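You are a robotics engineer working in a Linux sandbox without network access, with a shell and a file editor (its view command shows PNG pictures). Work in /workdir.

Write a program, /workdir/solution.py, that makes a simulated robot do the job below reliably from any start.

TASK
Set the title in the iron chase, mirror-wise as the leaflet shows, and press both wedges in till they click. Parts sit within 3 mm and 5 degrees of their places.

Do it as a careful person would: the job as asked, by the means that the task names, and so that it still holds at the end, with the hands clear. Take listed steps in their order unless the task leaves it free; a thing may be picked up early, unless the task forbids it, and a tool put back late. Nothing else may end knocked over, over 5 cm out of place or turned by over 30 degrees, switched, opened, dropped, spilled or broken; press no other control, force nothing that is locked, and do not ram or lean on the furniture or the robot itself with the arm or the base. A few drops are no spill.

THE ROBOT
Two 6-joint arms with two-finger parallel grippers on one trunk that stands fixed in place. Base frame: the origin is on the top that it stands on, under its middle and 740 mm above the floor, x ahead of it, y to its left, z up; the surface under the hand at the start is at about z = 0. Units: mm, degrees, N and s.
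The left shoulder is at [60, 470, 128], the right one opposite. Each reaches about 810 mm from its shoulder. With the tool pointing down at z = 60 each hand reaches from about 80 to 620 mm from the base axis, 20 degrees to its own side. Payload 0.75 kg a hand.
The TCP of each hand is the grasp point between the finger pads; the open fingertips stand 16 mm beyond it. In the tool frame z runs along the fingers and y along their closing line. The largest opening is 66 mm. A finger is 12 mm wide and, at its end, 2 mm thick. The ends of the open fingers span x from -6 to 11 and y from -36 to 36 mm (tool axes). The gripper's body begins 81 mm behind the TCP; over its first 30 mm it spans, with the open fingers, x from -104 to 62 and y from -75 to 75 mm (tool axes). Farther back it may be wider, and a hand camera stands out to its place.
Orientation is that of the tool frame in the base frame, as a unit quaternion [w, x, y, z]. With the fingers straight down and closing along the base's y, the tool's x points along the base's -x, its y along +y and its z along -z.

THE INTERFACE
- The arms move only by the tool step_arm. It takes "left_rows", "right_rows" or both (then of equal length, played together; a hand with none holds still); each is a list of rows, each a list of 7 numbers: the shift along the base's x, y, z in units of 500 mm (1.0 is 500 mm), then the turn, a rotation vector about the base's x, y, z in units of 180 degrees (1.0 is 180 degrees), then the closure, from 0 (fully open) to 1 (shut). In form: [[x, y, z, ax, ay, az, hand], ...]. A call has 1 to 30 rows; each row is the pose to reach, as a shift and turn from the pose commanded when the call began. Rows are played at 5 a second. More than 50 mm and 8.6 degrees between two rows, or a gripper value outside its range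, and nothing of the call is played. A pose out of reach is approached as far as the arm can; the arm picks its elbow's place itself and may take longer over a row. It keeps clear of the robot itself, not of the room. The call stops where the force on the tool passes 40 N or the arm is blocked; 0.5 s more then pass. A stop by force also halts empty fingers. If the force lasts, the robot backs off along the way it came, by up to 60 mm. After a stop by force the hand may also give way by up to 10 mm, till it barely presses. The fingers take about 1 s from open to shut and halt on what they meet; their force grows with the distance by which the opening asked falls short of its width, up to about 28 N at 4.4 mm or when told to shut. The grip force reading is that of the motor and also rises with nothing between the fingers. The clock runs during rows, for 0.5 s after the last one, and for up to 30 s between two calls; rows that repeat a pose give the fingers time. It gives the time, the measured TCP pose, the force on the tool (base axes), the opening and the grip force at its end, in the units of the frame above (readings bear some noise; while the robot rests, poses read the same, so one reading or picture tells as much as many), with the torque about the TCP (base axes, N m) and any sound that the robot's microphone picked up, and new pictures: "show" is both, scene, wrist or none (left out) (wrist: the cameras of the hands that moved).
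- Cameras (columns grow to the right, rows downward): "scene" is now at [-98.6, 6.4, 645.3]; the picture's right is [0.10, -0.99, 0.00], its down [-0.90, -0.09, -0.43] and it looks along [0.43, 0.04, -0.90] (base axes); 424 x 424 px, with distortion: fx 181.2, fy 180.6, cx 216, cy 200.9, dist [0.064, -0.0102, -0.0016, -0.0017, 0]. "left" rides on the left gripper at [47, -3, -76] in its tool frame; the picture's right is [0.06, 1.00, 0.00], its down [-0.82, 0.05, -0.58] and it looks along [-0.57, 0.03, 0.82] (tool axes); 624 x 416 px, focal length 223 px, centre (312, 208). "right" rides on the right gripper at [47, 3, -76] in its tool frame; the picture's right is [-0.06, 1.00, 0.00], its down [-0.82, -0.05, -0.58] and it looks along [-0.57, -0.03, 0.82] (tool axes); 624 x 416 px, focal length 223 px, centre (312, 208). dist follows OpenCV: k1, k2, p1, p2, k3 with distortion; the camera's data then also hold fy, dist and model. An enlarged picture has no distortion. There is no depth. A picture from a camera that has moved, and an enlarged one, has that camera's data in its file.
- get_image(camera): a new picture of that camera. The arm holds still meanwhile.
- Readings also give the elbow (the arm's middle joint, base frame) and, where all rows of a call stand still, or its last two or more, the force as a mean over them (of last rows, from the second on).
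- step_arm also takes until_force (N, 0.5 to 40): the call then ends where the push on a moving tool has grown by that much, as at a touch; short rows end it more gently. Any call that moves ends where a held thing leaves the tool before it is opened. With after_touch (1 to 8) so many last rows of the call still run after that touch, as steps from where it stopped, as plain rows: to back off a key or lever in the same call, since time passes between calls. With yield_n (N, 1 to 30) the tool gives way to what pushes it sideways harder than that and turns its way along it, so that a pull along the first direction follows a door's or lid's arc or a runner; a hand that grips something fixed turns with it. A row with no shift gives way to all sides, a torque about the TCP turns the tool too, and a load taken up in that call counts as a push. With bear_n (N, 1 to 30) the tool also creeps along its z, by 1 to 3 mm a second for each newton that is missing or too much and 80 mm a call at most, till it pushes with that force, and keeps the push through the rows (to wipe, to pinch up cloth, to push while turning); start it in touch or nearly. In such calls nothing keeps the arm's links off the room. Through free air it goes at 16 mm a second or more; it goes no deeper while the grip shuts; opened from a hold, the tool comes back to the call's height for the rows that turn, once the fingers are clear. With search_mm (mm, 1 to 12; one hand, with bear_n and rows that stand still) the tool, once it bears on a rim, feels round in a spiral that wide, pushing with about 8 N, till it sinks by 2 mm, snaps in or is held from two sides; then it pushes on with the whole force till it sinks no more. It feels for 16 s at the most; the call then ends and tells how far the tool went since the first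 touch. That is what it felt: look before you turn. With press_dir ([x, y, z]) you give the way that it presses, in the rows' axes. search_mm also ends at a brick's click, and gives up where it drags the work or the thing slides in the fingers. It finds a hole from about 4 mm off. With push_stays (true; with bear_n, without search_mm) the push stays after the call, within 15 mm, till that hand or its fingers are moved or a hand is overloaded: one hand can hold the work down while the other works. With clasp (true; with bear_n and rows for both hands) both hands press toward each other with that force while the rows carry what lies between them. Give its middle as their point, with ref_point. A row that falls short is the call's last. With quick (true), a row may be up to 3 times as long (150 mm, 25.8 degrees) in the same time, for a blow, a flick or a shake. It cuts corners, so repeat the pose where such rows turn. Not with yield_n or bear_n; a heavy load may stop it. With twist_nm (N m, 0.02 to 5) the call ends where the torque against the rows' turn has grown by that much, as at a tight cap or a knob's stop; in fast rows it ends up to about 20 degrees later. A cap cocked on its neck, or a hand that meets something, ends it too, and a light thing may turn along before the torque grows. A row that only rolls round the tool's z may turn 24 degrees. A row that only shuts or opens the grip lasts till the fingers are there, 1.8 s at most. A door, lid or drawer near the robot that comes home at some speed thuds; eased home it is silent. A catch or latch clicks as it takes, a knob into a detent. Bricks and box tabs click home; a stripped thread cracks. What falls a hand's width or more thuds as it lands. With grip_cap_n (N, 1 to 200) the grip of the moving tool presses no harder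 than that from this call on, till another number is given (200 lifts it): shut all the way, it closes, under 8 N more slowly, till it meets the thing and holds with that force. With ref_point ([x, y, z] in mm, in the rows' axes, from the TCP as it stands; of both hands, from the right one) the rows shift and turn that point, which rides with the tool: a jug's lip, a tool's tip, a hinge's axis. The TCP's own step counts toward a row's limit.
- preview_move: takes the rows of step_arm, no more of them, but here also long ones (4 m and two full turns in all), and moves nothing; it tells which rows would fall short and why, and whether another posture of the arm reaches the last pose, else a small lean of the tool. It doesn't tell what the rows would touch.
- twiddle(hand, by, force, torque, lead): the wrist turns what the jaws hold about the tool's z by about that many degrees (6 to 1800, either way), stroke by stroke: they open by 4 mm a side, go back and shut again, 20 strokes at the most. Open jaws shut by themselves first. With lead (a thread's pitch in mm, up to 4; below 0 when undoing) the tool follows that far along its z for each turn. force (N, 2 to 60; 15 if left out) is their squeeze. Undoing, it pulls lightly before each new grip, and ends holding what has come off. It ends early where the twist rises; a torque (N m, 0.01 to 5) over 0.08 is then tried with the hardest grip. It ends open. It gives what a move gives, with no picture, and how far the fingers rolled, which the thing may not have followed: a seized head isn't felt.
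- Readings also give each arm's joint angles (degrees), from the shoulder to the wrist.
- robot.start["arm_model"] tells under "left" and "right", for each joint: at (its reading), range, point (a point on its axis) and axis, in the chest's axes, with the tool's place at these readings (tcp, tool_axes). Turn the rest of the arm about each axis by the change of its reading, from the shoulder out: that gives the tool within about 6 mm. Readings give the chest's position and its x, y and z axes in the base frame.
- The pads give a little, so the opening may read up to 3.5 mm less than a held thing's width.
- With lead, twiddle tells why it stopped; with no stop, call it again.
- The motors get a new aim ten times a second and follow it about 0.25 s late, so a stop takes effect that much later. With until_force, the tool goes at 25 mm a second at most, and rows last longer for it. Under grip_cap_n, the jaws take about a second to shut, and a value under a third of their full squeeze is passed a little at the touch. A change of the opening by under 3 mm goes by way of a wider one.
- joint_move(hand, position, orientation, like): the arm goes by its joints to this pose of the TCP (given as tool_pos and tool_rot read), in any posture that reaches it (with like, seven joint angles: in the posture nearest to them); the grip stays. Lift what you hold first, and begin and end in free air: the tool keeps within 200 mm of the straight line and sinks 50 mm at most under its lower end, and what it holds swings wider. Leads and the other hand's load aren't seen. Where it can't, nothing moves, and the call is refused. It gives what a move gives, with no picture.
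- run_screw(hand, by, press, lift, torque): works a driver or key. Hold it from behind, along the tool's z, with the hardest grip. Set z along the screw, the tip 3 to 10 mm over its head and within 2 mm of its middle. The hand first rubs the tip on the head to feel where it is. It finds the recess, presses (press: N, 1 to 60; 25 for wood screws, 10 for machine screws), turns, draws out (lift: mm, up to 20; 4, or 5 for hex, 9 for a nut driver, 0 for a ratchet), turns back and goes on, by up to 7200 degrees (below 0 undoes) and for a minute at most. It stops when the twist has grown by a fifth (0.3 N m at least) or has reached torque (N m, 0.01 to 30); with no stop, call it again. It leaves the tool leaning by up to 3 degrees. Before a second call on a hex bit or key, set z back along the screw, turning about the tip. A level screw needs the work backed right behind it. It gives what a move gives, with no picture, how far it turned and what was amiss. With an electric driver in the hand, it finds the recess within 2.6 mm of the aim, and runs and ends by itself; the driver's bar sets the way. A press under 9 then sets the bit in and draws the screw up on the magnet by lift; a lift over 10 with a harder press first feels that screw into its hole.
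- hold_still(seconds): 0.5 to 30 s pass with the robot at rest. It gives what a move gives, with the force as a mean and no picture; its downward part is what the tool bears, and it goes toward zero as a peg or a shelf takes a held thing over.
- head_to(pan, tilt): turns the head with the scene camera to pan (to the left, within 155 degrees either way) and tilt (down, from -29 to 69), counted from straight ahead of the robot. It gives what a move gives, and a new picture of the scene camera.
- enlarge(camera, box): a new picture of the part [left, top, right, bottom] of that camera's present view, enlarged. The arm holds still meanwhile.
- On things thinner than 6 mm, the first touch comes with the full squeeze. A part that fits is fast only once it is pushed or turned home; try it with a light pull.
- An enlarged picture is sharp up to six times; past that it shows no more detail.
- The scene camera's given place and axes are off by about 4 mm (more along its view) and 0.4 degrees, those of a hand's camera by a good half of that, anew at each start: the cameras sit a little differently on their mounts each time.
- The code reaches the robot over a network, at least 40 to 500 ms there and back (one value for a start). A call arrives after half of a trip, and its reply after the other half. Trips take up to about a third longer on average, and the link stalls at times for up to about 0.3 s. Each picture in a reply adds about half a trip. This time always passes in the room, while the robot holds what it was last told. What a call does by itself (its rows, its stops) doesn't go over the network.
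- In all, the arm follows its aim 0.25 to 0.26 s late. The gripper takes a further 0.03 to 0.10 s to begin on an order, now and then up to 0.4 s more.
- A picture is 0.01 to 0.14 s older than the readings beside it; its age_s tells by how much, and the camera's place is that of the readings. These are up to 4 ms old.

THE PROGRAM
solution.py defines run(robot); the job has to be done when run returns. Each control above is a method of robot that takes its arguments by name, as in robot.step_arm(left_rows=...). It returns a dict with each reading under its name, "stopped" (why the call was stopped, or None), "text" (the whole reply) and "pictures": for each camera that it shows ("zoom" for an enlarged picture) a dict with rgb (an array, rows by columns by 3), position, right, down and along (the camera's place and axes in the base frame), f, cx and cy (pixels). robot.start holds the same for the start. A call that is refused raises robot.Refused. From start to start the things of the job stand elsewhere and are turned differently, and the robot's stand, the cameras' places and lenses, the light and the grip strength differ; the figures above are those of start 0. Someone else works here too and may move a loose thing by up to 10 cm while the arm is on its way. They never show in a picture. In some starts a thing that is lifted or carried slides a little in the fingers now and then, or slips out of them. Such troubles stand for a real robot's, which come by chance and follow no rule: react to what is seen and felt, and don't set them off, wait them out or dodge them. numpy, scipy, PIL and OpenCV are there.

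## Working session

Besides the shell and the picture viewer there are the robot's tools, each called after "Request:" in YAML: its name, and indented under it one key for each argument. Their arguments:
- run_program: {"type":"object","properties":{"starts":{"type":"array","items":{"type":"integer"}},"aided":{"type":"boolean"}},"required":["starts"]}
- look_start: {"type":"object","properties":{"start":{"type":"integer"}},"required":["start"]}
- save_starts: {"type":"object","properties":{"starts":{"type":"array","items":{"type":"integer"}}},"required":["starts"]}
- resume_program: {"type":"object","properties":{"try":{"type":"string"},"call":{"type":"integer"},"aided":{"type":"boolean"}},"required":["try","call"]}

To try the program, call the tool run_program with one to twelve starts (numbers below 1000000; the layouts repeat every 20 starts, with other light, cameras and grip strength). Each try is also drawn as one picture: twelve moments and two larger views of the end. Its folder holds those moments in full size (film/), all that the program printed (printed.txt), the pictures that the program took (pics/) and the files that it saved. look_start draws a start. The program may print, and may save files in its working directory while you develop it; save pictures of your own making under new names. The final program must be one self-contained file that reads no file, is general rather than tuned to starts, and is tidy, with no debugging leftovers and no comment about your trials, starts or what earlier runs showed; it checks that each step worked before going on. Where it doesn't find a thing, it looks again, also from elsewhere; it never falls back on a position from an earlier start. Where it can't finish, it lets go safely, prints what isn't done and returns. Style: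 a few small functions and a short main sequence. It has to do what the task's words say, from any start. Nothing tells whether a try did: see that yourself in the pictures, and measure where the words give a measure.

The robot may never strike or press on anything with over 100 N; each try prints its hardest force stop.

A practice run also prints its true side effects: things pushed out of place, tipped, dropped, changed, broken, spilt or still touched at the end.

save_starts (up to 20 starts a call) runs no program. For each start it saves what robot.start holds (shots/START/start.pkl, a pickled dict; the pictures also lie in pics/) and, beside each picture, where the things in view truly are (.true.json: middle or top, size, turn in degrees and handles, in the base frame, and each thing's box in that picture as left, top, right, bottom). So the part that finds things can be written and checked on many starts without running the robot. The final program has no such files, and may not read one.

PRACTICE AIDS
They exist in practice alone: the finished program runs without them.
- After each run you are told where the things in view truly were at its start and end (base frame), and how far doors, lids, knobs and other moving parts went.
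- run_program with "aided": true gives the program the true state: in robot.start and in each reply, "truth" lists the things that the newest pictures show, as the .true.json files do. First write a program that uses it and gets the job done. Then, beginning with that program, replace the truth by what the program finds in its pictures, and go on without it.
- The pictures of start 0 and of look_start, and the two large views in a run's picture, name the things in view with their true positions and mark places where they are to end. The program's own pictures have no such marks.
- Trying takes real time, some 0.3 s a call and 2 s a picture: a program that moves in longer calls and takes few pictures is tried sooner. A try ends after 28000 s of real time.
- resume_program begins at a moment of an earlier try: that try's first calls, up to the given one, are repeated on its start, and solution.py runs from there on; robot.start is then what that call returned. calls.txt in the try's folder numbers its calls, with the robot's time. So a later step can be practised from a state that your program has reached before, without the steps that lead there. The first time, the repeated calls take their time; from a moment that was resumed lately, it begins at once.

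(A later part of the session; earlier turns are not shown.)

Request:
run_program:
  starts: [112,113,114,115,116,117,118,119,129,122,127]
  aided: true

```text
start 112: the program ran to its end; ended at 645 s after 507 calls; force stops 0; side effects: none; picture: runs/030_start112/film.png
truly, at the start (base frame, mm): iron chase middle [321.0, -2.0, 9.0], turned -89.0 degrees; letter m type middle [199.0, -91.0, 12.0], turned -94.0 degrees; letter u type middle [492.0, 271.0, 12.0], turned 130.0 degrees; letter b type middle [270.0, -121.0, 12.0], turned -87.0 degrees; letter l type middle [189.0, 131.0, 12.0], turned -44.0 degrees; letter a type middle [364.0, 179.0, 12.0], turned 145.0 degrees; rosette type middle [164.0, -210.0, 12.0], turned -52.0 degrees; wooden spacer middle [252.0, 276.0, 10.0], turned 114.0 degrees; wooden spacer middle [166.0, 19.0, 10.0], turned -82.0 degrees; red wedge middle [276.0, -230.0, 11.0], turned -31.0 degrees; orange wedge middle [352.0, 241.0, 11.0], turned 55.0 degrees; title leaflet middle [469.0, -34.0, 147.0], turned -92.0 degrees; red handle middle [305.0, -325.0, 45.0], turned -90.0 degrees; blue handle middle [235.0, -325.0, 45.0], turned -90.0 degrees; green handle middle [375.0, -325.0, 45.0], turned -90.0 degrees; yellow handle middle [235.0, -390.0, 45.0], turned -90.0 degrees
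truly, at the end (base frame, mm): iron chase middle [321.0, -2.0, 9.0], turned -89.0 degrees; letter m type middle [344.0, 56.0, 20.0], turned -89.0 degrees; letter u type middle [345.0, 29.0, 20.0], turned -89.0 degrees; letter b type middle [345.0, 5.0, 20.0], turned -89.0 degrees; letter l type middle [345.0, -17.0, 20.0], turned -89.0 degrees; letter a type middle [346.0, -41.0, 20.0], turned -89.0 degrees; rosette type middle [293.0, 7.0, 20.0], turned 1.0 degrees; wooden spacer middle [293.0, -30.0, 18.0], turned 91.0 degrees; wooden spacer middle [292.0, 44.0, 18.0], turned -89.0 degrees; red wedge middle [347.0, -64.0, 19.0], turned -89.0 degrees; orange wedge middle [295.0, -66.0, 19.0], turned -89.0 degrees; yellow handle middle [235.0, -390.0, 45.0], turned -90.0 degrees; white handle middle [335.0, -390.0, 45.0], turned -90.0 degrees; blue handle middle [235.0, -325.0, 45.0], turned -90.0 degrees; red handle middle [305.0, -325.0, 45.0], turned -90.0 degrees; ferrule middle [225.0, -460.0, 7.0], turned -90.0 degrees
The title is set, and both wedges have clicked.
VERDICT ok, worst 2.2 mm

start 113: the program ran to its end; ended at 608 s after 464 calls; force stops 0; side effects: none; picture: runs/030_start113/film.png
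truly, at the start (base frame, mm): iron chase middle [251.0, -78.0, 9.0], turned 91.0 degrees; letter m type middle [313.0, -229.0, 12.0], turned 73.0 degrees; letter u type middle [463.0, 297.0, 12.0], turned 28.0 degrees; letter b type middle [249.0, 86.0, 12.0], turned 96.0 degrees; letter l type middle [139.0, 55.0, 12.0], turned -155.0 degrees; letter a type middle [372.0, 107.0, 12.0], turned 83.0 degrees; rosette type middle [147.0, -120.0, 12.0], turned -11.0 degrees; wooden spacer middle [290.0, 294.0, 10.0], turned -103.0 degrees; wooden spacer middle [352.0, -162.0, 10.0], turned -90.0 degrees; red wedge middle [95.0, -62.0, 11.0], turned 126.0 degrees; orange wedge middle [203.0, 253.0, 11.0], turned 51.0 degrees; title leaflet middle [482.0, 0.0, 147.0], turned -90.0 degrees; green handle middle [375.0, -325.0, 45.0], turned -90.0 degrees; red handle middle [305.0, -325.0, 45.0], turned -90.0 degrees; blue handle middle [235.0, -325.0, 45.0], turned -90.0 degrees; white handle middle [335.0, -390.0, 45.0], turned -90.0 degrees
truly, at the end (base frame, mm): iron chase middle [251.0, -78.0, 9.0], turned 91.0 degrees; letter m type middle [228.0, -136.0, 20.0], turned 92.0 degrees; letter u type middle [227.0, -109.0, 20.0], turned 92.0 degrees; letter b type middle [227.0, -85.0, 20.0], turned 92.0 degrees; letter l type middle [227.0, -63.0, 20.0], turned 92.0 degrees; letter a type middle [226.0, -39.0, 20.0], turned 92.0 degrees; rosette type middle [279.0, -86.0, 20.0], turned 1.0 degrees; wooden spacer middle [280.0, -123.0, 18.0], turned -89.0 degrees; wooden spacer middle [278.0, -49.0, 18.0], turned -88.0 degrees; red wedge middle [225.0, -15.0, 19.0], turned 92.0 degrees; orange wedge middle [277.0, -13.0, 19.0], turned -88.0 degrees; yellow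 handle middle [235.0, -390.0, 45.0], turned -90.0 degrees; white handle middle [335.0, -390.0, 45.0], turned -90.0 degrees; red handle middle [305.0, -325.0, 45.0], turned -90.0 degrees; blue handle middle [235.0, -325.0, 45.0], turned -90.0 degrees; ferrule middle [225.0, -460.0, 7.0], turned -90.0 degrees
The title is set, and both wedges have clicked.
VERDICT ok, worst 2.2 mm

start 114: the program ran to its end; ended at 574 s after 462 calls; force stops 0; side effects: none; picture: runs/030_start114/film.png
truly, at the start (base frame, mm): iron chase middle [320.0, 7.0, 9.0], turned -100.0 degrees; letter m type middle [286.0, -173.0, 12.0], turned 154.0 degrees; letter u type middle [294.0, 264.0, 12.0], turned -174.0 degrees; letter b type middle [112.0, -154.0, 12.0], turned -147.0 degrees; letter l type middle [244.0, 243.0, 12.0], turned -102.0 degrees; letter a type middle [120.0, 156.0, 12.0], turned -153.0 degrees; rosette type middle [350.0, -278.0, 12.0], turned -33.0 degrees; wooden spacer middle [167.0, 93.0, 10.0], turned -169.0 degrees; wooden spacer middle [113.0, -27.0, 10.0], turned 143.0 degrees; red wedge middle [201.0, -174.0, 11.0], turned -134.0 degrees; orange wedge middle [358.0, 136.0, 11.0], turned -107.0 degrees; title leaflet middle [481.0, -7.0, 147.0], turned -90.0 degrees; red handle middle [305.0, -325.0, 45.0], turned -90.0 degrees; green handle middle [375.0, -325.0, 45.0], turned -90.0 degrees; blue handle middle [235.0, -325.0, 45.0], turned -90.0 degrees; white handle middle [335.0, -390.0, 45.0], turned -90.0 degrees
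truly, at the end (base frame, mm): iron chase middle [320.0, 7.0, 9.0], turned -100.0 degrees; letter m type middle [354.0, 60.0, 20.0], turned -100.0 degrees; letter u type middle [349.0, 33.0, 20.0], turned -100.0 degrees; letter b type middle [345.0, 9.0, 20.0], turned -100.0 degrees; letter l type middle [341.0, -12.0, 20.0], turned -100.0 degrees; letter a type middle [337.0, -36.0, 20.0], turned -100.0 degrees; rosette type middle [294.0, 21.0, 20.0], turned 170.0 degrees; wooden spacer middle [300.0, 58.0, 18.0], turned 80.0 degrees; wooden spacer middle [287.0, -16.0, 18.0], turned 80.0 degrees; red wedge middle [333.0, -59.0, 19.0], turned -100.0 degrees; orange wedge middle [282.0, -50.0, 19.0], turned 80.0 degrees; yellow handle middle [235.0, -390.0, 45.0], turned -90.0 degrees; white handle middle [335.0, -390.0, 45.0], turned -90.0 degrees; red handle middle [305.0, -325.0, 45.0], turned -90.0 degrees; blue handle middle [235.0, -325.0, 45.0], turned -90.0 degrees; ferrule middle [225.0, -460.0, 7.0], turned -90.0 degrees
The title is set, and both wedges have clicked.
VERDICT ok, worst 2.3 mm

start 115: the program ran to its end; ended at 749 s after 647 calls; force stops 0; side effects: none; picture: runs/030_start115/film.png
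truly, at the start (base frame, mm): iron chase middle [295.0, 126.0, 9.0], turned -93.0 degrees; letter m type middle [166.0, -230.0, 12.0], turned 77.0 degrees; letter u type middle [333.0, -19.0, 12.0], turned -132.0 degrees; letter b type middle [115.0, 236.0, 12.0], turned 95.0 degrees; letter l type middle [128.0, 102.0, 12.0], turned -135.0 degrees; letter a type middle [276.0, 288.0, 12.0], turned 164.0 degrees; rosette type middle [325.0, -173.0, 12.0], turned -156.0 degrees; wooden spacer middle [338.0, 438.0, 10.0], turned -136.0 degrees; wooden spacer middle [179.0, -8.0, 10.0], turned -21.0 degrees; red wedge middle [299.0, -70.0, 11.0], turned -87.0 degrees; orange wedge middle [382.0, 54.0, 11.0], turned -25.0 degrees; red handle middle [305.0, -225.0, 45.0], turned -90.0 degrees; blue handle middle [235.0, -225.0, 45.0], turned -90.0 degrees; green handle middle [375.0, -225.0, 45.0], turned -90.0 degrees; title leaflet middle [482.0, 100.0, 147.0], turned -90.0 degrees; yellow handle middle [235.0, -290.0, 45.0], turned -90.0 degrees
truly, at the end (base frame, mm): iron chase middle [295.0, 126.0, 9.0], turned -93.0 degrees; letter m type middle [322.0, 181.0, 20.0], turned -94.0 degrees; letter u type middle [321.0, 154.0, 20.0], turned -93.0 degrees; letter b type middle [319.0, 130.0, 20.0], turned -93.0 degrees; letter l type middle [318.0, 107.0, 20.0], turned -93.0 degrees; letter a type middle [316.0, 82.0, 20.0], turned -93.0 degrees; rosette type middle [267.0, 136.0, 20.0], turned -3.0 degrees; wooden spacer middle [270.0, 173.0, 18.0], turned 87.0 degrees; wooden spacer middle [265.0, 99.0, 18.0], turned -93.0 degrees; red wedge middle [315.0, 61.0, 19.0], turned -93.0 degrees; orange wedge middle [263.0, 64.0, 19.0], turned 87.0 degrees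; iron tool stand middle [310.0, -470.0, 17.0], turned -90.0 degrees; ferrule middle [225.0, -415.0, 7.0], turned -90.0 degrees; ferrule middle [225.0, -470.0, 7.0], turned -90.0 degrees; tool leaflet middle [481.0, -470.0, 147.0], turned -90.0 degrees; ferrule middle [225.0, -360.0, 7.0], turned -90.0 degrees
Looking again: the red wedge does not go into its channel
The title is set, and both wedges have clicked.
VERDICT ok, worst 1.5 mm

start 116: the program ran to its end; ended at 499 s after 505 calls; force stops 0; side effects: none; picture: runs/030_start116/film.png
truly, at the start (base frame, mm): iron chase middle [247.0, -13.0, 9.0], turned 75.0 degrees; letter m type middle [62.0, -90.0, 12.0], turned 90.0 degrees; letter u type middle [121.0, 341.0, 12.0], turned -178.0 degrees; letter b type middle [86.0, 46.0, 12.0], turned -92.0 degrees; letter l type middle [155.0, 221.0, 12.0], turned 133.0 degrees; letter a type middle [267.0, 368.0, 12.0], turned 132.0 degrees; rosette type middle [15.0, -180.0, 12.0], turned 112.0 degrees; wooden spacer middle [300.0, 226.0, 10.0], turned 27.0 degrees; wooden spacer middle [209.0, -217.0, 10.0], turned -143.0 degrees; red wedge middle [259.0, -159.0, 11.0], turned 74.0 degrees; orange wedge middle [221.0, 244.0, 11.0], turned 67.0 degrees; title leaflet middle [425.0, 44.0, 147.0], turned -90.0 degrees; red handle middle [255.0, -275.0, 45.0], turned -90.0 degrees; green handle middle [325.0, -275.0, 45.0], turned -90.0 degrees; blue handle middle [185.0, -275.0, 45.0], turned -90.0 degrees; white handle middle [285.0, -340.0, 45.0], turned -90.0 degrees
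truly, at the end (base frame, mm): iron chase middle [247.0, -13.0, 9.0], turned 75.0 degrees; letter m type middle [209.0, -62.0, 20.0], turned 75.0 degrees; letter u type middle [216.0, -36.0, 20.0], turned 75.0 degrees; letter b type middle [222.0, -12.0, 20.0], turned 75.0 degrees; letter l type middle [228.0, 9.0, 20.0], turned 75.0 degrees; letter a type middle [235.0, 32.0, 20.0], turned 75.0 degrees; rosette type middle [272.0, -29.0, 20.0], turned 165.0 degrees; wooden spacer middle [262.0, -64.0, 18.0], turned 75.0 degrees; wooden spacer middle [282.0, 8.0, 18.0], turned -105.0 degrees; red wedge middle [241.0, 55.0, 19.0], turned 75.0 degrees; orange wedge middle [291.0, 41.0, 19.0], turned 74.0 degrees; tool leaflet middle [432.0, -520.0, 147.0], turned -90.0 degrees; white handle middle [285.0, -340.0, 45.0], turned -90.0 degrees; iron tool stand middle [260.0, -520.0, 17.0], turned -90.0 degrees; yellow handle middle [185.0, -340.0, 45.0], turned -90.0 degrees; ferrule middle [175.0, -465.0, 7.0], turned -90.0 degrees
Looking again: the letter B is not where it was
The title is set, and both wedges have clicked.
VERDICT ok, worst 1.5 mm

start 117: the program ran to its end; ended at 630 s after 468 calls; force stops 0; side effects: none; picture: runs/030_start117/film.png
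truly, at the start (base frame, mm): iron chase middle [286.0, -25.0, 9.0], turned -84.0 degrees; letter m type middle [215.0, -219.0, 12.0], turned -12.0 degrees; letter u type middle [187.0, -75.0, 12.0], turned -118.0 degrees; letter b type middle [140.0, -201.0, 12.0], turned -153.0 degrees; letter l type middle [78.0, 259.0, 12.0], turned 161.0 degrees; letter a type middle [306.0, 151.0, 12.0], turned -114.0 degrees; rosette type middle [99.0, -305.0, 12.0], turned 114.0 degrees; wooden spacer middle [218.0, 181.0, 10.0], turned -179.0 degrees; wooden spacer middle [336.0, -212.0, 10.0], turned 34.0 degrees; red wedge middle [211.0, -169.0, 11.0], turned 102.0 degrees; orange wedge middle [128.0, 31.0, 11.0], turned 126.0 degrees; title leaflet middle [459.0, 44.0, 147.0], turned -83.0 degrees; red handle middle [305.0, -325.0, 45.0], turned -90.0 degrees; blue handle middle [235.0, -325.0, 45.0], turned -90.0 degrees; green handle middle [375.0, -325.0, 45.0], turned -90.0 degrees; white handle middle [335.0, -390.0, 45.0], turned -90.0 degrees
truly, at the end (base frame, mm): iron chase middle [286.0, -25.0, 9.0], turned -84.0 degrees; letter m type middle [304.0, 35.0, 20.0], turned -84.0 degrees; letter u type middle [307.0, 8.0, 20.0], turned -84.0 degrees; letter b type middle [309.0, -16.0, 20.0], turned -84.0 degrees; letter l type middle [311.0, -38.0, 20.0], turned -84.0 degrees; letter a type middle [313.0, -63.0, 20.0], turned -84.0 degrees; rosette type middle [257.0, -19.0, 20.0], turned -174.0 degrees; wooden spacer middle [254.0, 18.0, 18.0], turned 96.0 degrees; wooden spacer middle [261.0, -56.0, 18.0], turned 96.0 degrees; red wedge middle [316.0, -86.0, 19.0], turned 96.0 degrees; orange wedge middle [264.0, -91.0, 19.0], turned 96.0 degrees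; yellow handle middle [235.0, -390.0, 45.0], turned -90.0 degrees; white handle middle [335.0, -390.0, 45.0], turned -90.0 degrees; red handle middle [305.0, -325.0, 45.0], turned -90.0 degrees; blue handle middle [235.0, -325.0, 45.0], turned -90.0 degrees; ferrule middle [225.0, -460.0, 7.0], turned -90.0 degrees
Looking again: the letter L is not where it was
The title is set, and both wedges have clicked.
VERDICT ok, worst 1.9 mm

start 118: the program ran to its end; ended at 503 s after 484 calls; force stops 0; side effects: none; picture: runs/030_start118/film.png
truly, at the start (base frame, mm): iron chase middle [241.0, -23.0, 9.0], turned -2.0 degrees; letter m type middle [347.0, -121.0, 12.0], turned -114.0 degrees; letter u type middle [402.0, 334.0, 12.0], turned -163.0 degrees; letter b type middle [68.0, -128.0, 12.0], turned 73.0 degrees; letter l type middle [467.0, 265.0, 12.0], turned -92.0 degrees; letter a type middle [159.0, 265.0, 12.0], turned 171.0 degrees; rosette type middle [251.0, -177.0, 12.0], turned 72.0 degrees; wooden spacer middle [159.0, 179.0, 10.0], turned 64.0 degrees; wooden spacer middle [211.0, -221.0, 10.0], turned -179.0 degrees; red wedge middle [281.0, 87.0, 11.0], turned 7.0 degrees; orange wedge middle [252.0, 292.0, 11.0], turned -132.0 degrees; title leaflet middle [470.0, 5.0, 147.0], turned -89.0 degrees; green handle middle [375.0, -325.0, 45.0], turned -90.0 degrees; red handle middle [305.0, -325.0, 45.0], turned -90.0 degrees; blue handle middle [235.0, -325.0, 45.0], turned -90.0 degrees; white handle middle [335.0, -390.0, 45.0], turned -90.0 degrees
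truly, at the end (base frame, mm): iron chase middle [241.0, -23.0, 9.0], turned -2.0 degrees; letter m type middle [185.0, 3.0, 20.0], turned -1.0 degrees; letter u type middle [212.0, 1.0, 20.0], turned -1.0 degrees; letter b type middle [236.0, 1.0, 20.0], turned -1.0 degrees; letter l type middle [258.0, 0.0, 20.0], turned -1.0 degrees; letter a type middle [283.0, -1.0, 20.0], turned -1.0 degrees; rosette type middle [232.0, -51.0, 20.0], turned -2.0 degrees; wooden spacer middle [269.0, -52.0, 18.0], turned -1.0 degrees; wooden spacer middle [194.0, -50.0, 18.0], turned 179.0 degrees; red wedge middle [305.0, -1.0, 19.0], turned -1.0 degrees; orange wedge middle [304.0, -53.0, 19.0], turned -1.0 degrees; yellow handle middle [235.0, -390.0, 45.0], turned -90.0 degrees; white handle middle [335.0, -390.0, 45.0], turned -90.0 degrees; blue handle middle [235.0, -325.0, 45.0], turned -90.0 degrees; red handle middle [305.0, -325.0, 45.0], turned -90.0 degrees; ferrule middle [225.0, -460.0, 7.0], turned -90.0 degrees
The title is set, and both wedges have clicked.
VERDICT ok, worst 1.3 mm

start 119: the program ran to its end; ended at 841 s after 607 calls; force stops 0; side effects: none; picture: runs/030_start119/film.png
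truly, at the start (base frame, mm): iron chase middle [333.0, 90.0, 9.0], turned -89.0 degrees; letter m type middle [197.0, 100.0, 12.0], turned -127.0 degrees; letter u type middle [92.0, 261.0, 12.0], turned -6.0 degrees; letter b type middle [307.0, -93.0, 12.0], turned 56.0 degrees; letter l type middle [239.0, 224.0, 12.0], turned 156.0 degrees; letter a type middle [143.0, 206.0, 12.0], turned 171.0 degrees; rosette type middle [475.0, -180.0, 12.0], turned 95.0 degrees; wooden spacer middle [312.0, 386.0, 10.0], turned -162.0 degrees; wooden spacer middle [153.0, -66.0, 10.0], turned -145.0 degrees; red wedge middle [354.0, -148.0, 11.0], turned -122.0 degrees; orange wedge middle [312.0, 245.0, 11.0], turned -100.0 degrees; title leaflet middle [482.0, 100.0, 147.0], turned -90.0 degrees; green handle middle [375.0, -225.0, 45.0], turned -90.0 degrees; red handle middle [305.0, -225.0, 45.0], turned -90.0 degrees; blue handle middle [235.0, -225.0, 45.0], turned -90.0 degrees; white handle middle [335.0, -290.0, 45.0], turned -90.0 degrees
truly, at the end (base frame, mm): iron chase middle [333.0, 90.0, 9.0], turned -89.0 degrees; letter m type middle [356.0, 147.0, 20.0], turned -89.0 degrees; letter u type middle [357.0, 120.0, 20.0], turned -89.0 degrees; letter b type middle [357.0, 96.0, 20.0], turned -89.0 degrees; letter l type middle [357.0, 74.0, 20.0], turned -89.0 degrees; letter a type middle [357.0, 50.0, 20.0], turned -90.0 degrees; rosette type middle [305.0, 98.0, 20.0], turned 1.0 degrees; wooden spacer middle [304.0, 135.0, 18.0], turned 90.0 degrees; wooden spacer middle [305.0, 60.0, 18.0], turned 91.0 degrees; red wedge middle [358.0, 26.0, 19.0], turned 90.0 degrees; orange wedge middle [306.0, 26.0, 19.0], turned -89.0 degrees; iron tool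 stand middle [310.0, -470.0, 17.0], turned -90.0 degrees; ferrule middle [225.0, -470.0, 7.0], turned -90.0 degrees; ferrule middle [225.0, -415.0, 7.0], turned -90.0 degrees; tool leaflet middle [481.0, -470.0, 147.0], turned -90.0 degrees; ferrule middle [225.0, -525.0, 7.0], turned -90.0 degrees
Looking again: the letter B is not where it was
Looking again: the letter L is not seen in the fingers
Looking again: the left arm was stopped
The title is set, and both wedges have clicked.
VERDICT ok, worst 1.5 mm

start 129: the program ran to its end; ended at 1206 s after 779 calls; force stops 0; side effects: none; picture: runs/030_start129/film.png
truly, at the start (base frame, mm): iron chase middle [263.0, 34.0, 9.0], turned 161.0 degrees; letter m type middle [449.0, -307.0, 12.0], turned -68.0 degrees; letter u type middle [380.0, 173.0, 12.0], turned 174.0 degrees; letter b type middle [319.0, -121.0, 12.0], turned 22.0 degrees; letter l type middle [160.0, 197.0, 12.0], turned 15.0 degrees; letter a type middle [381.0, 248.0, 12.0], turned -171.0 degrees; rosette type middle [364.0, -183.0, 12.0], turned 57.0 degrees; wooden spacer middle [288.0, 227.0, 10.0], turned 108.0 degrees; wooden spacer middle [76.0, -14.0, 10.0], turned -85.0 degrees; red wedge middle [223.0, -91.0, 11.0], turned 48.0 degrees; orange wedge middle [131.0, 321.0, 11.0], turned -137.0 degrees; title leaflet middle [482.0, -29.0, 147.0], turned -90.0 degrees; red handle middle [305.0, -325.0, 45.0], turned -90.0 degrees; blue handle middle [235.0, -325.0, 45.0], turned -90.0 degrees; green handle middle [375.0, -325.0, 45.0], turned -90.0 degrees; yellow handle middle [235.0, -390.0, 45.0], turned -90.0 degrees
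truly, at the end (base frame, mm): iron chase middle [263.0, 34.0, 9.0], turned 161.0 degrees; letter m type middle [309.0, -7.0, 20.0], turned 161.0 degrees; letter u type middle [284.0, 2.0, 20.0], turned 161.0 degrees; letter b type middle [261.0, 9.0, 20.0], turned 161.0 degrees; letter l type middle [240.0, 17.0, 20.0], turned 161.0 degrees; letter a type middle [217.0, 25.0, 20.0], turned 161.0 degrees; rosette type middle [281.0, 58.0, 20.0], turned 161.0 degrees; wooden spacer middle [316.0, 46.0, 18.0], turned 161.0 degrees; wooden spacer middle [246.0, 70.0, 18.0], turned -19.0 degrees; red wedge middle [195.0, 33.0, 19.0], turned 161.0 degrees; orange wedge middle [212.0, 82.0, 19.0], turned -19.0 degrees; yellow handle middle [235.0, -390.0, 45.0], turned -90.0 degrees; white handle middle [335.0, -390.0, 45.0], turned -90.0 degrees; blue handle middle [235.0, -325.0, 45.0], turned -90.0 degrees; red handle middle [305.0, -325.0, 45.0], turned -90.0 degrees; ferrule middle [225.0, -460.0, 7.0], turned -90.0 degrees
Looking again: the spacer is not where it was
Looking again: the spacer is not seen in the fingers
Looking again: the right arm was stopped
Looking again: the rosette is not seen in the fingers
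Looking again: the right arm was stopped
The title is set, and both wedges have clicked.
VERDICT ok, worst 1.6 mm

start 122: the program ran to its end; ended at 447 s after 456 calls; force stops 0; side effects: none; picture: runs/030_start122/film.png
truly, at the start (base frame, mm): iron chase middle [232.0, 26.0, 9.0], turned -145.0 degrees; letter m type middle [151.0, -213.0, 12.0], turned -4.0 degrees; letter u type middle [218.0, 200.0, 12.0], turned 114.0 degrees; letter b type middle [380.0, 132.0, 12.0], turned -20.0 degrees; letter l type middle [286.0, 169.0, 12.0], turned 37.0 degrees; letter a type middle [380.0, -8.0, 12.0], turned 104.0 degrees; rosette type middle [299.0, -202.0, 12.0], turned -41.0 degrees; wooden spacer middle [247.0, 337.0, 10.0], turned -44.0 degrees; wooden spacer middle [278.0, -131.0, 10.0], turned -51.0 degrees; red wedge middle [337.0, -102.0, 11.0], turned -59.0 degrees; orange wedge middle [308.0, 269.0, 11.0], turned 102.0 degrees; title leaflet middle [482.0, 0.0, 147.0], turned -90.0 degrees; green handle middle [375.0, -325.0, 45.0], turned -90.0 degrees; red handle middle [305.0, -325.0, 45.0], turned -90.0 degrees; blue handle middle [235.0, -325.0, 45.0], turned -90.0 degrees; white handle middle [335.0, -390.0, 45.0], turned -90.0 degrees
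truly, at the end (base frame, mm): iron chase middle [232.0, 26.0, 9.0], turned -145.0 degrees; letter m type middle [292.0, 39.0, 20.0], turned -145.0 degrees; letter u type middle [270.0, 24.0, 20.0], turned -145.0 degrees; letter b type middle [250.0, 10.0, 20.0], turned -145.0 degrees; letter l type middle [233.0, -3.0, 20.0], turned -145.0 degrees; letter a type middle [213.0, -17.0, 20.0], turned -144.0 degrees; rosette type middle [223.0, 55.0, 20.0], turned -145.0 degrees; wooden spacer middle [254.0, 75.0, 18.0], turned 35.0 degrees; wooden spacer middle [193.0, 34.0, 18.0], turned -145.0 degrees; red wedge middle [194.0, -30.0, 19.0], turned -144.0 degrees; orange wedge middle [164.0, 13.0, 19.0], turned -144.0 degrees; yellow handle middle [235.0, -390.0, 45.0], turned -90.0 degrees; white handle middle [335.0, -390.0, 45.0], turned -90.0 degrees; red handle middle [305.0, -325.0, 45.0], turned -90.0 degrees; blue handle middle [235.0, -325.0, 45.0], turned -90.0 degrees; ferrule middle [225.0, -460.0, 7.0], turned -90.0 degrees
The title is set, and both wedges have clicked.
VERDICT ok, worst 2.1 mm

start 127: the program ran to its end; ended at 607 s after 515 calls; force stops 0; side effects: none; picture: runs/030_start127/film.png
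truly, at the start (base frame, mm): iron chase middle [288.0, 99.0, 9.0], turned -93.0 degrees; letter m type middle [321.0, -125.0, 12.0], turned -18.0 degrees; letter u type middle [322.0, 324.0, 12.0], turned 169.0 degrees; letter b type middle [176.0, 180.0, 12.0], turned -27.0 degrees; letter l type middle [313.0, 392.0, 12.0], turned -62.0 degrees; letter a type middle [330.0, -30.0, 12.0], turned -24.0 degrees; rosette type middle [161.0, -35.0, 12.0], turned -6.0 degrees; wooden spacer middle [239.0, 277.0, 10.0], turned 119.0 degrees; wooden spacer middle [58.0, -89.0, 10.0], turned -59.0 degrees; red wedge middle [389.0, 98.0, 11.0], turned -121.0 degrees; orange wedge middle [307.0, 247.0, 11.0], turned -21.0 degrees; tool leaflet middle [482.0, -470.0, 147.0], turned -90.0 degrees; iron tool stand middle [310.0, -470.0, 17.0], turned -90.0 degrees; white handle middle [335.0, -290.0, 45.0], turned -90.0 degrees; star head middle [343.0, -670.0, 34.0], turned -90.0 degrees; ferrule middle [225.0, -470.0, 7.0], turned -90.0 degrees
truly, at the end (base frame, mm): iron chase middle [288.0, 99.0, 9.0], turned -93.0 degrees; letter m type middle [315.0, 155.0, 20.0], turned -93.0 degrees; letter u type middle [314.0, 128.0, 20.0], turned -93.0 degrees; letter b type middle [312.0, 104.0, 20.0], turned -93.0 degrees; letter l type middle [311.0, 82.0, 20.0], turned -93.0 degrees; letter a type middle [310.0, 58.0, 20.0], turned -93.0 degrees; rosette type middle [261.0, 109.0, 20.0], turned 87.0 degrees; wooden spacer middle [263.0, 146.0, 18.0], turned 87.0 degrees; wooden spacer middle [259.0, 72.0, 18.0], turned 87.0 degrees; red wedge middle [309.0, 34.0, 19.0], turned 87.0 degrees; orange wedge middle [257.0, 37.0, 19.0], turned -93.0 degrees; iron tool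 stand middle [310.0, -470.0, 17.0], turned -90.0 degrees; ferrule middle [225.0, -415.0, 7.0], turned -90.0 degrees; ferrule middle [225.0, -470.0, 7.0], turned -90.0 degrees; tool leaflet middle [482.0, -470.0, 147.0], turned -90.0 degrees; ferrule middle [225.0, -360.0, 7.0], turned -90.0 degrees
Looking again: the spacer is not where it was
The title is set, and both wedges have clicked.
VERDICT ok, worst 1.9 mm
```

```bash
cd /workdir; awk '/CHOOSE.*letter A/{f=1} f' runs/030_start115/log.txt | awk '/CHOOSE.*spacer/{exit} {print}' | grep -vE "preview|  fit" | cut -c1-150 | grep -E "SEE_CHASE|INSERT|CHOOSE|PRINT|REPLY|touch|FALLEN|PICK|PRESS|STANDS"
```

```text
 241.4 CHOOSE call 127 cpu 1.2 ('letter A', 'left', 180, 0, 'margin', 8, array([275.6, 291.9]), 'direct')
 261.5 PICK call 139 cpu 1.2 ('held', array([-0.7,  0. , -0.6,  0. , -0.6, -0.1]), 'err', array([-1.6, -0.2,  0.3,  1.5,  1.3, -2.6]))
 268.3 SEE_CHASE call 142 cpu 0.5 est [40.5 20.5 63.4] yaw 0.5 true [41.  20.2 62.5] yaw -0.0
 272.4 SEE_CHASE call 145 cpu 0.3 est [47.6 23.6 32.3] yaw 0.1 true [48.9 22.6 31.5] yaw -0.0
 274.4   move left n 2 to [316.4  89.4  49.7] miss [-0.8 -0.2 -0.5  0.3  0.1 -0.1] touch trim [-0.07, -0.09] w 29.7
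 276.6   move left n 5 to [316.4  89.4  31.7] miss [-0.1 -0.3  3.8  0.  -0.2 -0. ] touch trim [-0.07, -0.09] w 29.6
 276.6 SEE_CHASE call 148 cpu 0.2 est [41.5 24.1 19. ] yaw 0.1 true [42.8 23.3 18.5] yaw -0.0
 280.3 SEE_CHASE call 151 cpu 0.3 
 280.3 STANDS_UPRIGHT call 151 cpu 0.5 (np.True_, 'letter A')
 280.3 INSERT call 151 cpu 2.2 ('true [ 2.1 -0.7  0.5]', 'err', array([-1.5, -0.3,  0.2,  1.7,  1.9, -2. ]))
 280.3 CHOOSE call 151 cpu 1.3 ('red wedge', 'left', 180, -12, 'margin', 8, array([300.2, -67.8]), 'direct')
 300.6 PICK call 161 cpu 1.2 ('held', array([-2.5,  0. , -0.8, -0. , -0.4,  0. ]), 'err', array([-1.5, -0.3,  0.3,  2. ,  2. , -1.7]))
 304.8 SEE_CHASE call 163 cpu 0.5 est [-41.4  23.3  65.1] yaw 179.4 true [-41.3  22.9  65. ] yaw -1.0
 312.1 SEE_CHASE call 167 cpu 0.2 est [71.1 24.2 32. ] yaw -179.8 true [70.9 23.7 32. ] yaw -0.0
 314.0   move left n 2 to [315.2  67.9  52.2] miss [-1.8 -1.2 -1.9  0.3 -0.1 -0.5] touch trim [0.15, 0.16] w 29.0
 320.1   move left n 5 to [315.2  67.9  34.2] miss [-0.1 -5.4 11.9 -1.5 -0.4 -0.2] touch trim [0.09, 0.09] w 29.0
 320.1 SEE_CHASE call 173 cpu 0.2 est [69.7 24.5 28.2] yaw 179.9 true [69.9 23.7 29. ] yaw -0.0
 325.9 SEE_CHASE call 176 cpu 0.5 est [-41.7  22.9  64.8] yaw 179.8 true [-42.3  22.8  65. ] yaw -0.0
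 332.0 SEE_CHASE call 179 cpu 0.2 est [74.3 23.3 32.4] yaw -179.6 true [73.9 22.9 33. ] yaw -0.0
 334.2   move left n 3 to [314.9  67.3  52.1] miss [-2.3 -1.   0.2 -0.1 -0.1 -0.3] touch trim [0.15, -0.1] w 29.0
 340.1   move left n 5 to [314.9  67.3  33.1] miss [-0.1 -6.6 13.  -1.7 -0.3  0.3] touch trim [0.18, -0.1] w 29.0
 340.1 SEE_CHASE call 185 cpu 0.1 est [71.6 24.4 28.2] yaw -179.8 true [71.9 23.8 29. ] yaw -0.0
 346.0 SEE_CHASE call 188 cpu 0.3 est [-39.6  23.6  65.6] yaw 179.9 true [-39.3  23.   65. ] yaw -0.0
 353.1 SEE_CHASE call 192 cpu 0.2 est [77.4 24.  31.9] yaw -179.7 true [76.9 23.1 33. ] yaw -0.0
 355.4   move left n 4 to [314.9  66.4  52.1] miss [-1.7 -0.4 -0.  -0.  -0.1  0. ] touch trim [0.06, 0.17] w 29.0
 361.5   move left n 5 to [314.9  66.4  32.1] miss [-0.1 -4.7 13.6 -1.5 -0.7 -0.2] touch trim [0.05, 0.09] w 29.0
 361.5 SEE_CHASE call 198 cpu 0.2 est [70.4 24.2 28.1] yaw 179.7 true [69.9 23.7 29. ] yaw -1.0
 367.3 SEE_CHASE call 201 cpu 0.5 est [-39.9  22.7  65.4] yaw -179.9 true [-40.2  21.9  65. ] yaw -0.0
 373.6 SEE_CHASE call 204 cpu 0.2 est [80.7 24.8 32.2] yaw -179.6 true [80.9 23.3 33. ] yaw -0.0
 376.0   move left n 4 to [314.8  65.8  52. ] miss [ 0.2 -0.9 -0.7 -0.2 -0.  -0.2] touch trim [0.06, 0.15] w 29.0
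 378.3   move left n 6 to [314.8  65.8  31. ] miss [ 0.5 -7.3 14.9 -1.9 -0.4  0.2] touch trim [0.06, 0.15] w 29.0
 378.3 SEE_CHASE call 207 cpu 0.2 est [74.  25.1 28. ] yaw -179.9 true [73.9 23.9 29. ] yaw -0.0
 381.5 PRINT Looking again: the red wedge does not go into its channel
 391.6   move left n 4 to [264.3 -20.1  24. ] miss [-0.5  2.   4.5  0.   0.  -0.3] touch trim [0.29, -0.13] w 29.0
 453.8 FALLEN 1 red wedge views 5 score 0.69 [260.9 -19.2   7.7] top [-0. -0.  1.] true [([259.0, -21.0, 11.0], 0)] cpu 30
 453.8 CHOOSE call 236 cpu 1.7 ('red wedge', 'left', 0, 0, 'margin', 8, array([259.9, -17.7]), 'direct')
 512.4 PICK call 249 cpu 2.0 ('held', array([ 1. ,  0. , -1.3, -0. , -1.1,  0.1]), 'err', array([-1.7, -0.2,  0.2,  2.7,  2. , -3.8]))
 518.1 SEE_CHASE call 251 cpu 0.5 est [-40.7  27.4  65.4] yaw 0.2 true [-40.5  26.9  65. ] yaw -0.0
 524.2 SEE_CHASE call 254 cpu 0.2 est [71.4 22.3 31.6] yaw 0.1 true [72.  20.8 32. ] yaw -0.0
 526.3   move left n 3 to [313.   60.4  50.9] miss [-1.4 -1.7 -0.9 -0.1 -0.2 -0.4] touch trim [-0.17, 0.32] w 29.1
 531.0 REPLY step_arm None {'heard': 'snap'}
 531.0   move left n 5 to [313.   60.4  32.9] miss [ 0.3  0.   2.8 -0.2 -0.2 -0.1] touch trim [-0.18, 0.29] w 29.1
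 531.0 SEE_CHASE call 259 cpu 0.2 est [63.9 24.  18.7] yaw -0.2 true [63.9 23.4 19. ] yaw -0.0
 534.6 INSERT call 261 cpu 1.9 ('true [ 0.1 -0.6  0. ]', 'err', array([-1.7, -0.2,  0.2,  2.8,  2.2, -3.6]))
```

```bash
cd /workdir; for s in 119 129; do echo == $s; grep -E "FALLEN|PLAN_RESCUE|PRINT|REPLY|CHOOSE" runs/030_start$s/log.txt | cut -c1-170; done; grep -h INSERT runs/030_start115/log.txt | cut -c1-70
```

```text
== 119
  12.9 CHOOSE call 11 cpu 1.2 ('letter M', 'left', 0, 0, 'margin', 8, array([193.1, 100.3]), 'direct')
  82.3 CHOOSE call 33 cpu 2.2 ('letter U', 'left', 270, 24, 'margin', 8, array([ 87.9, 258.6]), array([200.,   0.]))
 123.8 CHOOSE call 51 cpu 1.1 ('letter U', 'left', 0, 0, 'margin', 8, array([199.6,  -1.1]), 'direct')
 174.4 CHOOSE call 75 cpu 1.1 ('letter B', 'left', 0, 24, 'margin', 8, array([303.2, -90.5]), 'direct')
 188.2 PRINT Looking again: the letter B is not where it was
 200.2 CHOOSE call 88 cpu 0.9 ('letter B', 'right', 0, 24, 'margin', 8, array([ 255.1, -167.2]), 'direct')
 283.7 CHOOSE call 118 cpu 1.6 ('letter L', 'left', 180, 0, 'margin', 8, array([233.4, 223.2]), 'direct')
 314.8 PRINT Looking again: the letter L is not seen in the fingers
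 318.8 REPLY step_arm stopped in row 1 (left hand): the held thing left the tool; the commanded pose is now the measured one {'stopped in row 1 (left hand)': 'the held th
 319.9 PRINT Looking again: the left arm was stopped
 327.3 CHOOSE call 140 cpu 1.3 ('letter L', 'left', 0, 0, 'margin', 8, array([228.5, 238.9]), 'direct')
 403.1 CHOOSE call 165 cpu 1.1 ('letter A', 'left', 0, 0, 'margin', 8, array([139. , 204.5]), 'direct')
 456.9 CHOOSE call 190 cpu 1.8 ('red wedge', 'right', 0, 0, 'margin', 8, array([ 351.4, -143.5]), 'direct')
 546.0 REPLY step_arm None {'heard': 'snap'}
 548.1 CHOOSE call 226 cpu 1.3 ('spacer', 'left', 0, 0, 'margin', 8, array([304.1, 384.4]), 'direct')
 600.5 CHOOSE call 252 cpu 1.8 ('rosette', 'right', 0, -30, 'margin', 8, array([ 470.3, -174. ]), array([200.,   0.]))
 649.3 CHOOSE call 270 cpu 2.4 ('rosette', 'left', 0, 0, 'margin', 8, array([203.3,   0. ]), 'direct')
 712.3 CHOOSE call 298 cpu 1.5 ('spacer', 'left', 0, 0, 'margin', 8, array([150.8, -63.9]), 'direct')
 771.1 CHOOSE call 325 cpu 1.3 ('orange wedge', 'left', 180, 0, 'margin', 8, array([307.1, 244.8]), 'direct')
 813.6 REPLY step_arm None {'heard': 'snap'}
 826.0 PRINT The title is set, and both wedges have clicked.
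 840.7 PRINT VERDICT ok, worst 1.5 mm
== 129
  11.8 CHOOSE call 11 cpu 5.5 ('letter M', 'right', 165, 12, 'margin', 2, array([ 445.8, -308.8]), array([160., -60.]))
  79.5 CHOOSE call 28 cpu 1.4 ('letter M', 'left', 180, 0, 'margin', 8, array([161.2, -58. ]), 'direct')
 146.8 CHOOSE call 56 cpu 0.7 ('letter U', 'left', 0, 0, 'margin', 8, array([380.9, 172. ]), 'direct')
 192.4 CHOOSE call 77 cpu 1.2 ('letter B', 'right', 0, 0, 'margin', 8, array([ 317.9, -122.9]), 'direct')
 256.7 CHOOSE call 105 cpu 1.4 ('letter L', 'left', 180, 0, 'margin', 8, array([159.7, 197.6]), 'direct')
 323.0 CHOOSE call 133 cpu 0.9 ('letter A', 'left', 180, 0, 'margin', 8, array([382.8, 248.7]), 'direct')
 362.1 CHOOSE call 153 cpu 1.0 ('red wedge', 'right', 0, 0, 'margin', 8, array([222.6, -92.4]), 'direct')
 421.6 REPLY step_arm None {'heard': 'snap'}
 426.1 CHOOSE call 182 cpu 2.6 ('spacer', 'left', 90, -36, 'margin', 8, array([ 75.1, -14.7]), array([200., -60.]))
 455.2 PRINT Looking again: the spacer is not where it was
 516.5 FALLEN 1 spacer views 4 score 0.76 [286.  224.4  13.3] top [-0.  0.  1.] true [([288.0, 227.0, 10.0], 0)] cpu 32
 578.7 FALLEN 2 spacer views 2 score 0.76 [ 75.3 -14.   11.8] top [0. 0. 1.] true [([76.0, -14.0, 10.0], 0)] cpu 14
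 578.7 CHOOSE call 218 cpu 1.7 ('spacer', 'left', 45, -24, 'margin', 8, array([ 75.1, -14.7]), array([200., -60.]))
 618.9 PRINT Looking again: the spacer is not seen in the fingers
 703.4 FALLEN 3 spacer views 5 score 0.79 [200.  -58.8  10.8] top [ 0. -0.  1.] true [([200.0, -59.0, 10.0], 0)] cpu 33
 770.9 FALLEN 4 spacer views 4 score 0.79 [285.8 224.9  12.4] top [-0.  0.  1.] true [([288.0, 227.0, 10.0], 0)] cpu 32
 770.9 CHOOSE call 269 cpu 1.0 ('spacer', 'left', 180, 0, 'margin', 8, array([289.4, 227.1]), 'direct')
 843.1 CHOOSE call 290 cpu 2.1 ('rosette', 'right', 125, 6, 'margin', 8, array([ 359.3, -183.9]), array([120., -40.]))
 888.0 REPLY step_arm stopped in row 11 (right hand): the held thing left the tool; the commanded pose is now the measured one {'stopped in row 11 (right hand)': 'the hel
 889.1 PRINT Looking again: the right arm was stopped
 899.3 CHOOSE call 315 cpu 2.1 ('rosette', 'right', 90, 0, 'margin', 8, array([ 267.8, -110.1]), 'direct')
 937.3 PRINT Looking again: the rosette is not seen in the fingers
 941.0 REPLY step_arm stopped in row 1 (right hand): the held thing left the tool; the commanded pose is now the measured one {'stopped in row 1 (right hand)': 'the held 
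 942.1 PRINT Looking again: the right arm was stopped
 952.0 CHOOSE call 337 cpu 2.0 ('rosette', 'right', 0, 0, 'margin', 8, array([ 277.6, -100.3]), 'direct')
1039.9 CHOOSE call 374 cpu 1.8 ('spacer', 'left', 0, 0, 'margin', 8, array([199., -60.]), 'direct')
1095.9 CHOOSE call 399 cpu 3.7 ('orange wedge', 'left', 270, 30, 'margin', 8, array([131.1, 323.4]), array([180., -60.]))
1133.8 CHOOSE call 414 cpu 1.6 ('orange wedge', 'left', 180, 0, 'margin', 8, array([180.6, -61. ]), 'direct')
1171.1 REPLY step_arm None {'heard': 'snap'}
1185.9 PRINT The title is set, and both wedges have clicked.
1205.5 PRINT VERDICT ok, worst 1.6 mm
 122.4 INSERT call 56 cpu 2.5 ('true [0.9 0.2 0.5]', 'err', array([-1.
 158.0 INSERT call 80 cpu 2.2 ('true [0.9 0.5 0.5]', 'err', array([-1.
 198.7 INSERT call 103 cpu 2.2 ('true [ 1.6 -0.2  0.5]', 'err', array(
 241.4 INSERT call 127 cpu 2.1 ('true [2.4 0.  0.5]', 'err', array([-1
 280.3 INSERT call 151 cpu 2.2 ('true [ 2.1 -0.7  0.5]', 'err', array(
 534.6 INSERT call 261 cpu 1.9 ('true [ 0.1 -0.6  0. ]', 'err', array(
 574.1 INSERT call 284 cpu 2.3 ('true [1. 0. 0.]', 'err', array([-1.7,
 628.7 INSERT call 313 cpu 2.3 ('true [ 0.2 -0.2  0.5]', 'err', array(
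 681.2 INSERT call 340 cpu 5.4 ('true [ 0.1 -0.3  0. ]', 'err', array(
 726.1 INSERT call 365 cpu 1.6 ('true [-0.2 -0.5  0. ]', 'err', array(
```

```bash
cd /workdir; awk '$1>426 && $1<456 || $1>578 && $1<640' runs/030_start129/log.txt | grep -v preview | cut -c1-150; awk '$1>843 && $1<942' runs/030_start129/log.txt | grep -v preview | cut -c1-150
```

```text
 426.1   move right n 4 to [192.4  33.1  69.1] miss [ 1.4  0.8 -0.   0.1 -0.2 -0.2]  trim [0.08, -0.08] w 38.2
 426.1 INSERT call 182 cpu 1.9 ('true [ 0.2 -0.9  0. ]', 'err', array([ 0.1, -0.5,  1.1,  0.7, -1.6, -2.7]))
 426.1 CHOOSE call 182 cpu 2.6 ('spacer', 'left', 90, -36, 'margin', 8, array([ 75.1, -14.7]), array([200., -60.]))
 439.6   move right n 31 to [ 270. -440.  240.] miss [-0.7  1.2  3.5  0.1 -0.8 -0.1]  trim [0.5, 0.11] w 38.2
 455.2   move left n 46 to [ 85.4 -13.8  72.4] miss [ 3.   0.4 -5.4  0.1  0.2 -0. ]  trim [-0.1, 0.0] w 65.4
 455.2   fit 59 spacer  sup 0.53 doubt [0.2 0.4 0.4] chg [ 2.8 -0.7  4.5 -0.2 -0.2  0.6]
 455.2 PRINT Looking again: the spacer is not where it was
 578.7   move left n 32 to [127.7  23.5  60. ] miss [ 3.7  0.4 -2.5  0.  -0.2  0. ]  trim [-0.08, -0.23] w 65.4
 578.7 FALLEN 2 spacer views 2 score 0.76 [ 75.3 -14.   11.8] top [0. 0. 1.] true [([76.0, -14.0, 10.0], 0)] cpu 14
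 578.7 CHOOSE call 218 cpu 1.7 ('spacer', 'left', 45, -24, 'margin', 8, array([ 75.1, -14.7]), array([200., -60.]))
 607.5   move left n 33 to [ 80.  -18.8  73.6] miss [-2.1  2.7 -3.   0.3 -0.2  0. ]  trim [0.2, -0.79] w 53.6
 607.5   fit 60 spacer  sup 1.00 doubt [0.1 0.2 0.3] chg [-1.   0.8  1.6 -0.2  0.3  0.6]
 610.1   move left n 2 to [ 80.1 -17.9  50.6] miss [-1.  -0.3  1.6 -0.   0.2 -0.2]  trim [0.2, -0.72] w 53.6
 612.2   move left n 3 to [ 80.1 -17.9  28.6] miss [-0.3 -0.6  1.1  0.1  0.2 -0.1]  trim [0.15, -0.58] w 53.6
 612.2   fit 61 spacer  sup 1.00 doubt [0.1 0.2 0.2] chg [ 1.2 -0.3  0.1 -0.2 -0.1  0.3]
 614.6   move left n 1 to [ 80.3 -17.7  28.6] miss [ 0.8  0.3 -1.4  0.3  0.1  0.1]  trim [0.08, -0.53] w 53.6
 618.9   move left n 5 to [ 80.3 -17.7  73.6] miss [ 2.4  0.5 -1.9  0.6  0.2  0.4]  trim [-0.1, -0.39] w 20.9
 618.9   fit 62 spacer held sup 0.17 doubt [0.4 0.7 0.7] chg [-0.2  0.7  0.3 -0.4 -0.4  0.1]
 618.9   fit 63 spacer held sup 0.14 doubt [2.3 2.5 1.4] chg [-2.9  2.4  4.3 -5.3 -6.2 -0.6]
 618.9   fit 64 spacer held sup 0.32 doubt [0.5 2.7 1.6] chg [-2.2  1.7  4.3 -1.3 -1.1 -0.8]
 618.9   fit 65 spacer held sup 0.17 doubt [0.4 0.7 0.7] chg [-0.2  0.7  0.3 -0.4 -0.4  0.1]
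 618.9 PRINT Looking again: the spacer is not seen in the fingers
 624.8   move left n 9 to [170.6 -60.   72.5] miss [ 1.4 -0.8  3.  -0.4 -0.1 -0. ]  trim [-0.07, -0.17] w 20.9
 624.8   fit 66 spacer held sup 0.09 doubt [0.4 0.7 0.7] chg [-0.6  0.4  0.3 -0.  -0.8  0.1]
 624.8   fit 67 spacer held sup 0.14 doubt [2.2 2.4 1.7] chg [-2.8  0.1  1.7 -0.1 -4.2 -0.2]
 624.8   fit 68 spacer held sup 0.12 doubt [0.5 2.5 2.3] chg [  9.1  -0.   -3.9   0.1 -11.2   0.4]
 624.8   fit 69 spacer held sup 0.09 doubt [0.4 0.7 0.7] chg [-0.6  0.4  0.3 -0.  -0.8  0.1]
 628.3   move left n 4 to [207.1 -60.   57.5] miss [ 0.4  0.3  0.4  0.1 -0.2  0.1]  trim [-0.04, -0.17] w 20.9
 630.7   move left n 4 to [207.1 -60.   22.5] miss [ 2.8  0.6  6.  -0.4 -0.1  0.2] touch trim [-0.04, -0.17] w 20.9
 635.2   move left n 4 to [209.6 -59.6  63.6] miss [-1.1  0.6 -2.5  0.2  0.2  0.1]  trim [-0.06, -0.32] w 30.2
 843.1   move left n 4 to [314.7  43.8  69.4] miss [-0.7 -0.3 -0.7 -0.   0.  -0.1]  trim [-0.03, -0.07] w 30.0
 843.1   fit 77 chase  sup 0.49 doubt [0.3 0.1 0.3] chg [-0.4 -0.5 -0.5 -0.1 -0.  -0.3]
 843.1 SEE_CHASE call 290 cpu 2.0 
 843.1   fit 78 spacer held sup 1.00 doubt [0.3 0.3 0.5] chg [-0.9  0.2  1.7  0.2  2.5  0.3]
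 843.1 STANDS_UPRIGHT call 290 cpu 2.1 (np.True_, 'spacer')
 843.1 INSERT call 290 cpu 3.6 ('true [-0.4 -0.3  0. ]', 'err', array([ 0.3, -0.1, -0.2,  0.2, -0.3,  0.6]))
 843.1 CHOOSE call 290 cpu 2.1 ('rosette', 'right', 125, 6, 'margin', 8, array([ 359.3, -183.9]), array([120., -40.]))
 855.3   move left n 19 to [270. 440. 240.] miss [-1.6  1.5  2.4 -0.1 -0.8  0. ]  trim [0.53, -0.17] w 30.0
 870.0   move right n 45 to [ 354.6 -184.6   72.7] miss [ 3.   1.3  2.2  0.4 -0.2  0.1]  trim [-0.18, 0.48] w 49.1
 870.0   fit 79 rosette  sup 1.00 doubt [0.2 0.2 0.9] chg [-0.2  1.8 -0.5  0.3  0.2 -0.1]
 872.9   move right n 3 to [ 355.1 -184.2   49.6] miss [-0.4 -1.5 -0.2 -0.2  0.1 -0.4]  trim [-0.16, 0.44] w 49.1
 875.0   move right n 3 to [ 355.1 -184.2   27.6] miss [-0.2 -0.5 -2.  -0.   0.1 -0.1]  trim [-0.22, 0.39] w 49.1
 875.0   fit 80 rosette  sup 1.00 doubt [0.1 0.1 0.4] chg [-0.3  0.5  0.8  0.2  0.1 -0.3]
 877.4   move right n 1 to [ 355.  -184.2   27.7] miss [ 0.9  0.7  3.4  0.2 -0.2 -0.1]  trim [-0.14, 0.46] w 49.1
 879.1   move right n 1 to [ 355.  -184.2   27.7] miss [ 0.5  0.8 -0.2 -0.1  0.2 -0. ]  trim [-0.2, 0.55] w 49.1
 883.3   move right n 5 to [ 355.  -184.2   72.7] miss [-0.3 -1.5 -0.4 -0.1 -0.2 -0.3]  trim [-0.14, 0.42] w 29.5
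 883.3   fit 81 rosette held sup 1.00 doubt [0.1 0.1 0.4] chg [-0.   0.   0.1 -0.1  0.2  0. ]
 883.3 PICK call 304 cpu 1.6 ('held', array([ 0.5, -0. , -1.8, -0.1,  0. , -0. ]), 'err', array([ 0. , -0.5,  1.2,  0.2, -1.5, -2.9]))
 888.0 REPLY step_arm stopped in row 11 (right hand): the held thing left the tool; the commanded pose is now the measured one {'stopped in row 11 (ri
 889.1 PRINT Looking again: the right arm was stopped
 897.9   move right n 28 to [ 270. -440.  240.] miss [-2.2  1.6  1.2  0.1 -0.7  0.5]  trim [0.42, 0.17] w 0.1
 899.3 CHOOSE call 315 cpu 2.1 ('rosette', 'right', 90, 0, 'margin', 8, array([ 267.8, -110.1]), 'direct')
 926.4   move right n 27 to [ 265.9 -108.4   72.5] miss [ 3.5 -1.2 -4.5 -0.6  0.1 -0.3]  trim [-0.14, 0.38] w 34.9
 926.4   fit 82 rosette  sup 1.00 doubt [0.1 0.3 0.8] chg [ 2.4 -0.4 -1.3 -0.  -0.4  2.2]
 929.0   move right n 2 to [ 266.4 -108.8   49.4] miss [ 1.1 -2.  -0.  -0.2  0.1 -0.4]  trim [-0.12, 0.35] w 34.9
 931.1   move right n 3 to [ 266.4 -108.8   27.4] miss [-0.2 -1.8 -0.5 -0.4  0.3 -0.2]  trim [-0.13, 0.33] w 34.9
 931.1   fit 83 rosette  sup 1.00 doubt [0.1 0.2 0.4] chg [-0.5  0.3  0.8  0.1  0.1 -0.5]
 933.4   move right n 1 to [ 266.3 -108.8   27.4] miss [-0.8  1.2  1.   0.4  0.2 -0.3]  trim [-0.1, 0.33] w 34.9
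 937.3   move right n 5 to [ 266.3 -108.8   72.4] miss [-1.2  0.3 -0.3  0.4 -0.   0.1]  trim [-0.01, 0.17] w 18.0
 937.3   fit 84 rosette held sup 0.28 doubt [0.3 0.6 0.9] chg [ 0.5  0.1 -0.1 -0.  -0.   0. ]
 937.3   fit 85 rosette held sup 0.45 doubt [0.5 0.9 2.4] chg [-8.5  7.3  4.5  6.7  7.8  0.6]
 937.3   fit 86 rosette held sup 0.59 doubt [0.5 1.5 1.5] chg [-9.7  8.4  4.7 -6.7 -7.8  0.5]
 937.3   fit 87 rosette held sup 0.28 doubt [0.3 0.6 0.9] chg [ 0.5  0.1 -0.1 -0.  -0.   0. ]
 937.3 PRINT Looking again: the rosette is not seen in the fingers
 941.0 REPLY step_arm stopped in row 1 (right hand): the held thing left the tool; the commanded pose is now the measured one {'stopped in row 1 (righ
```

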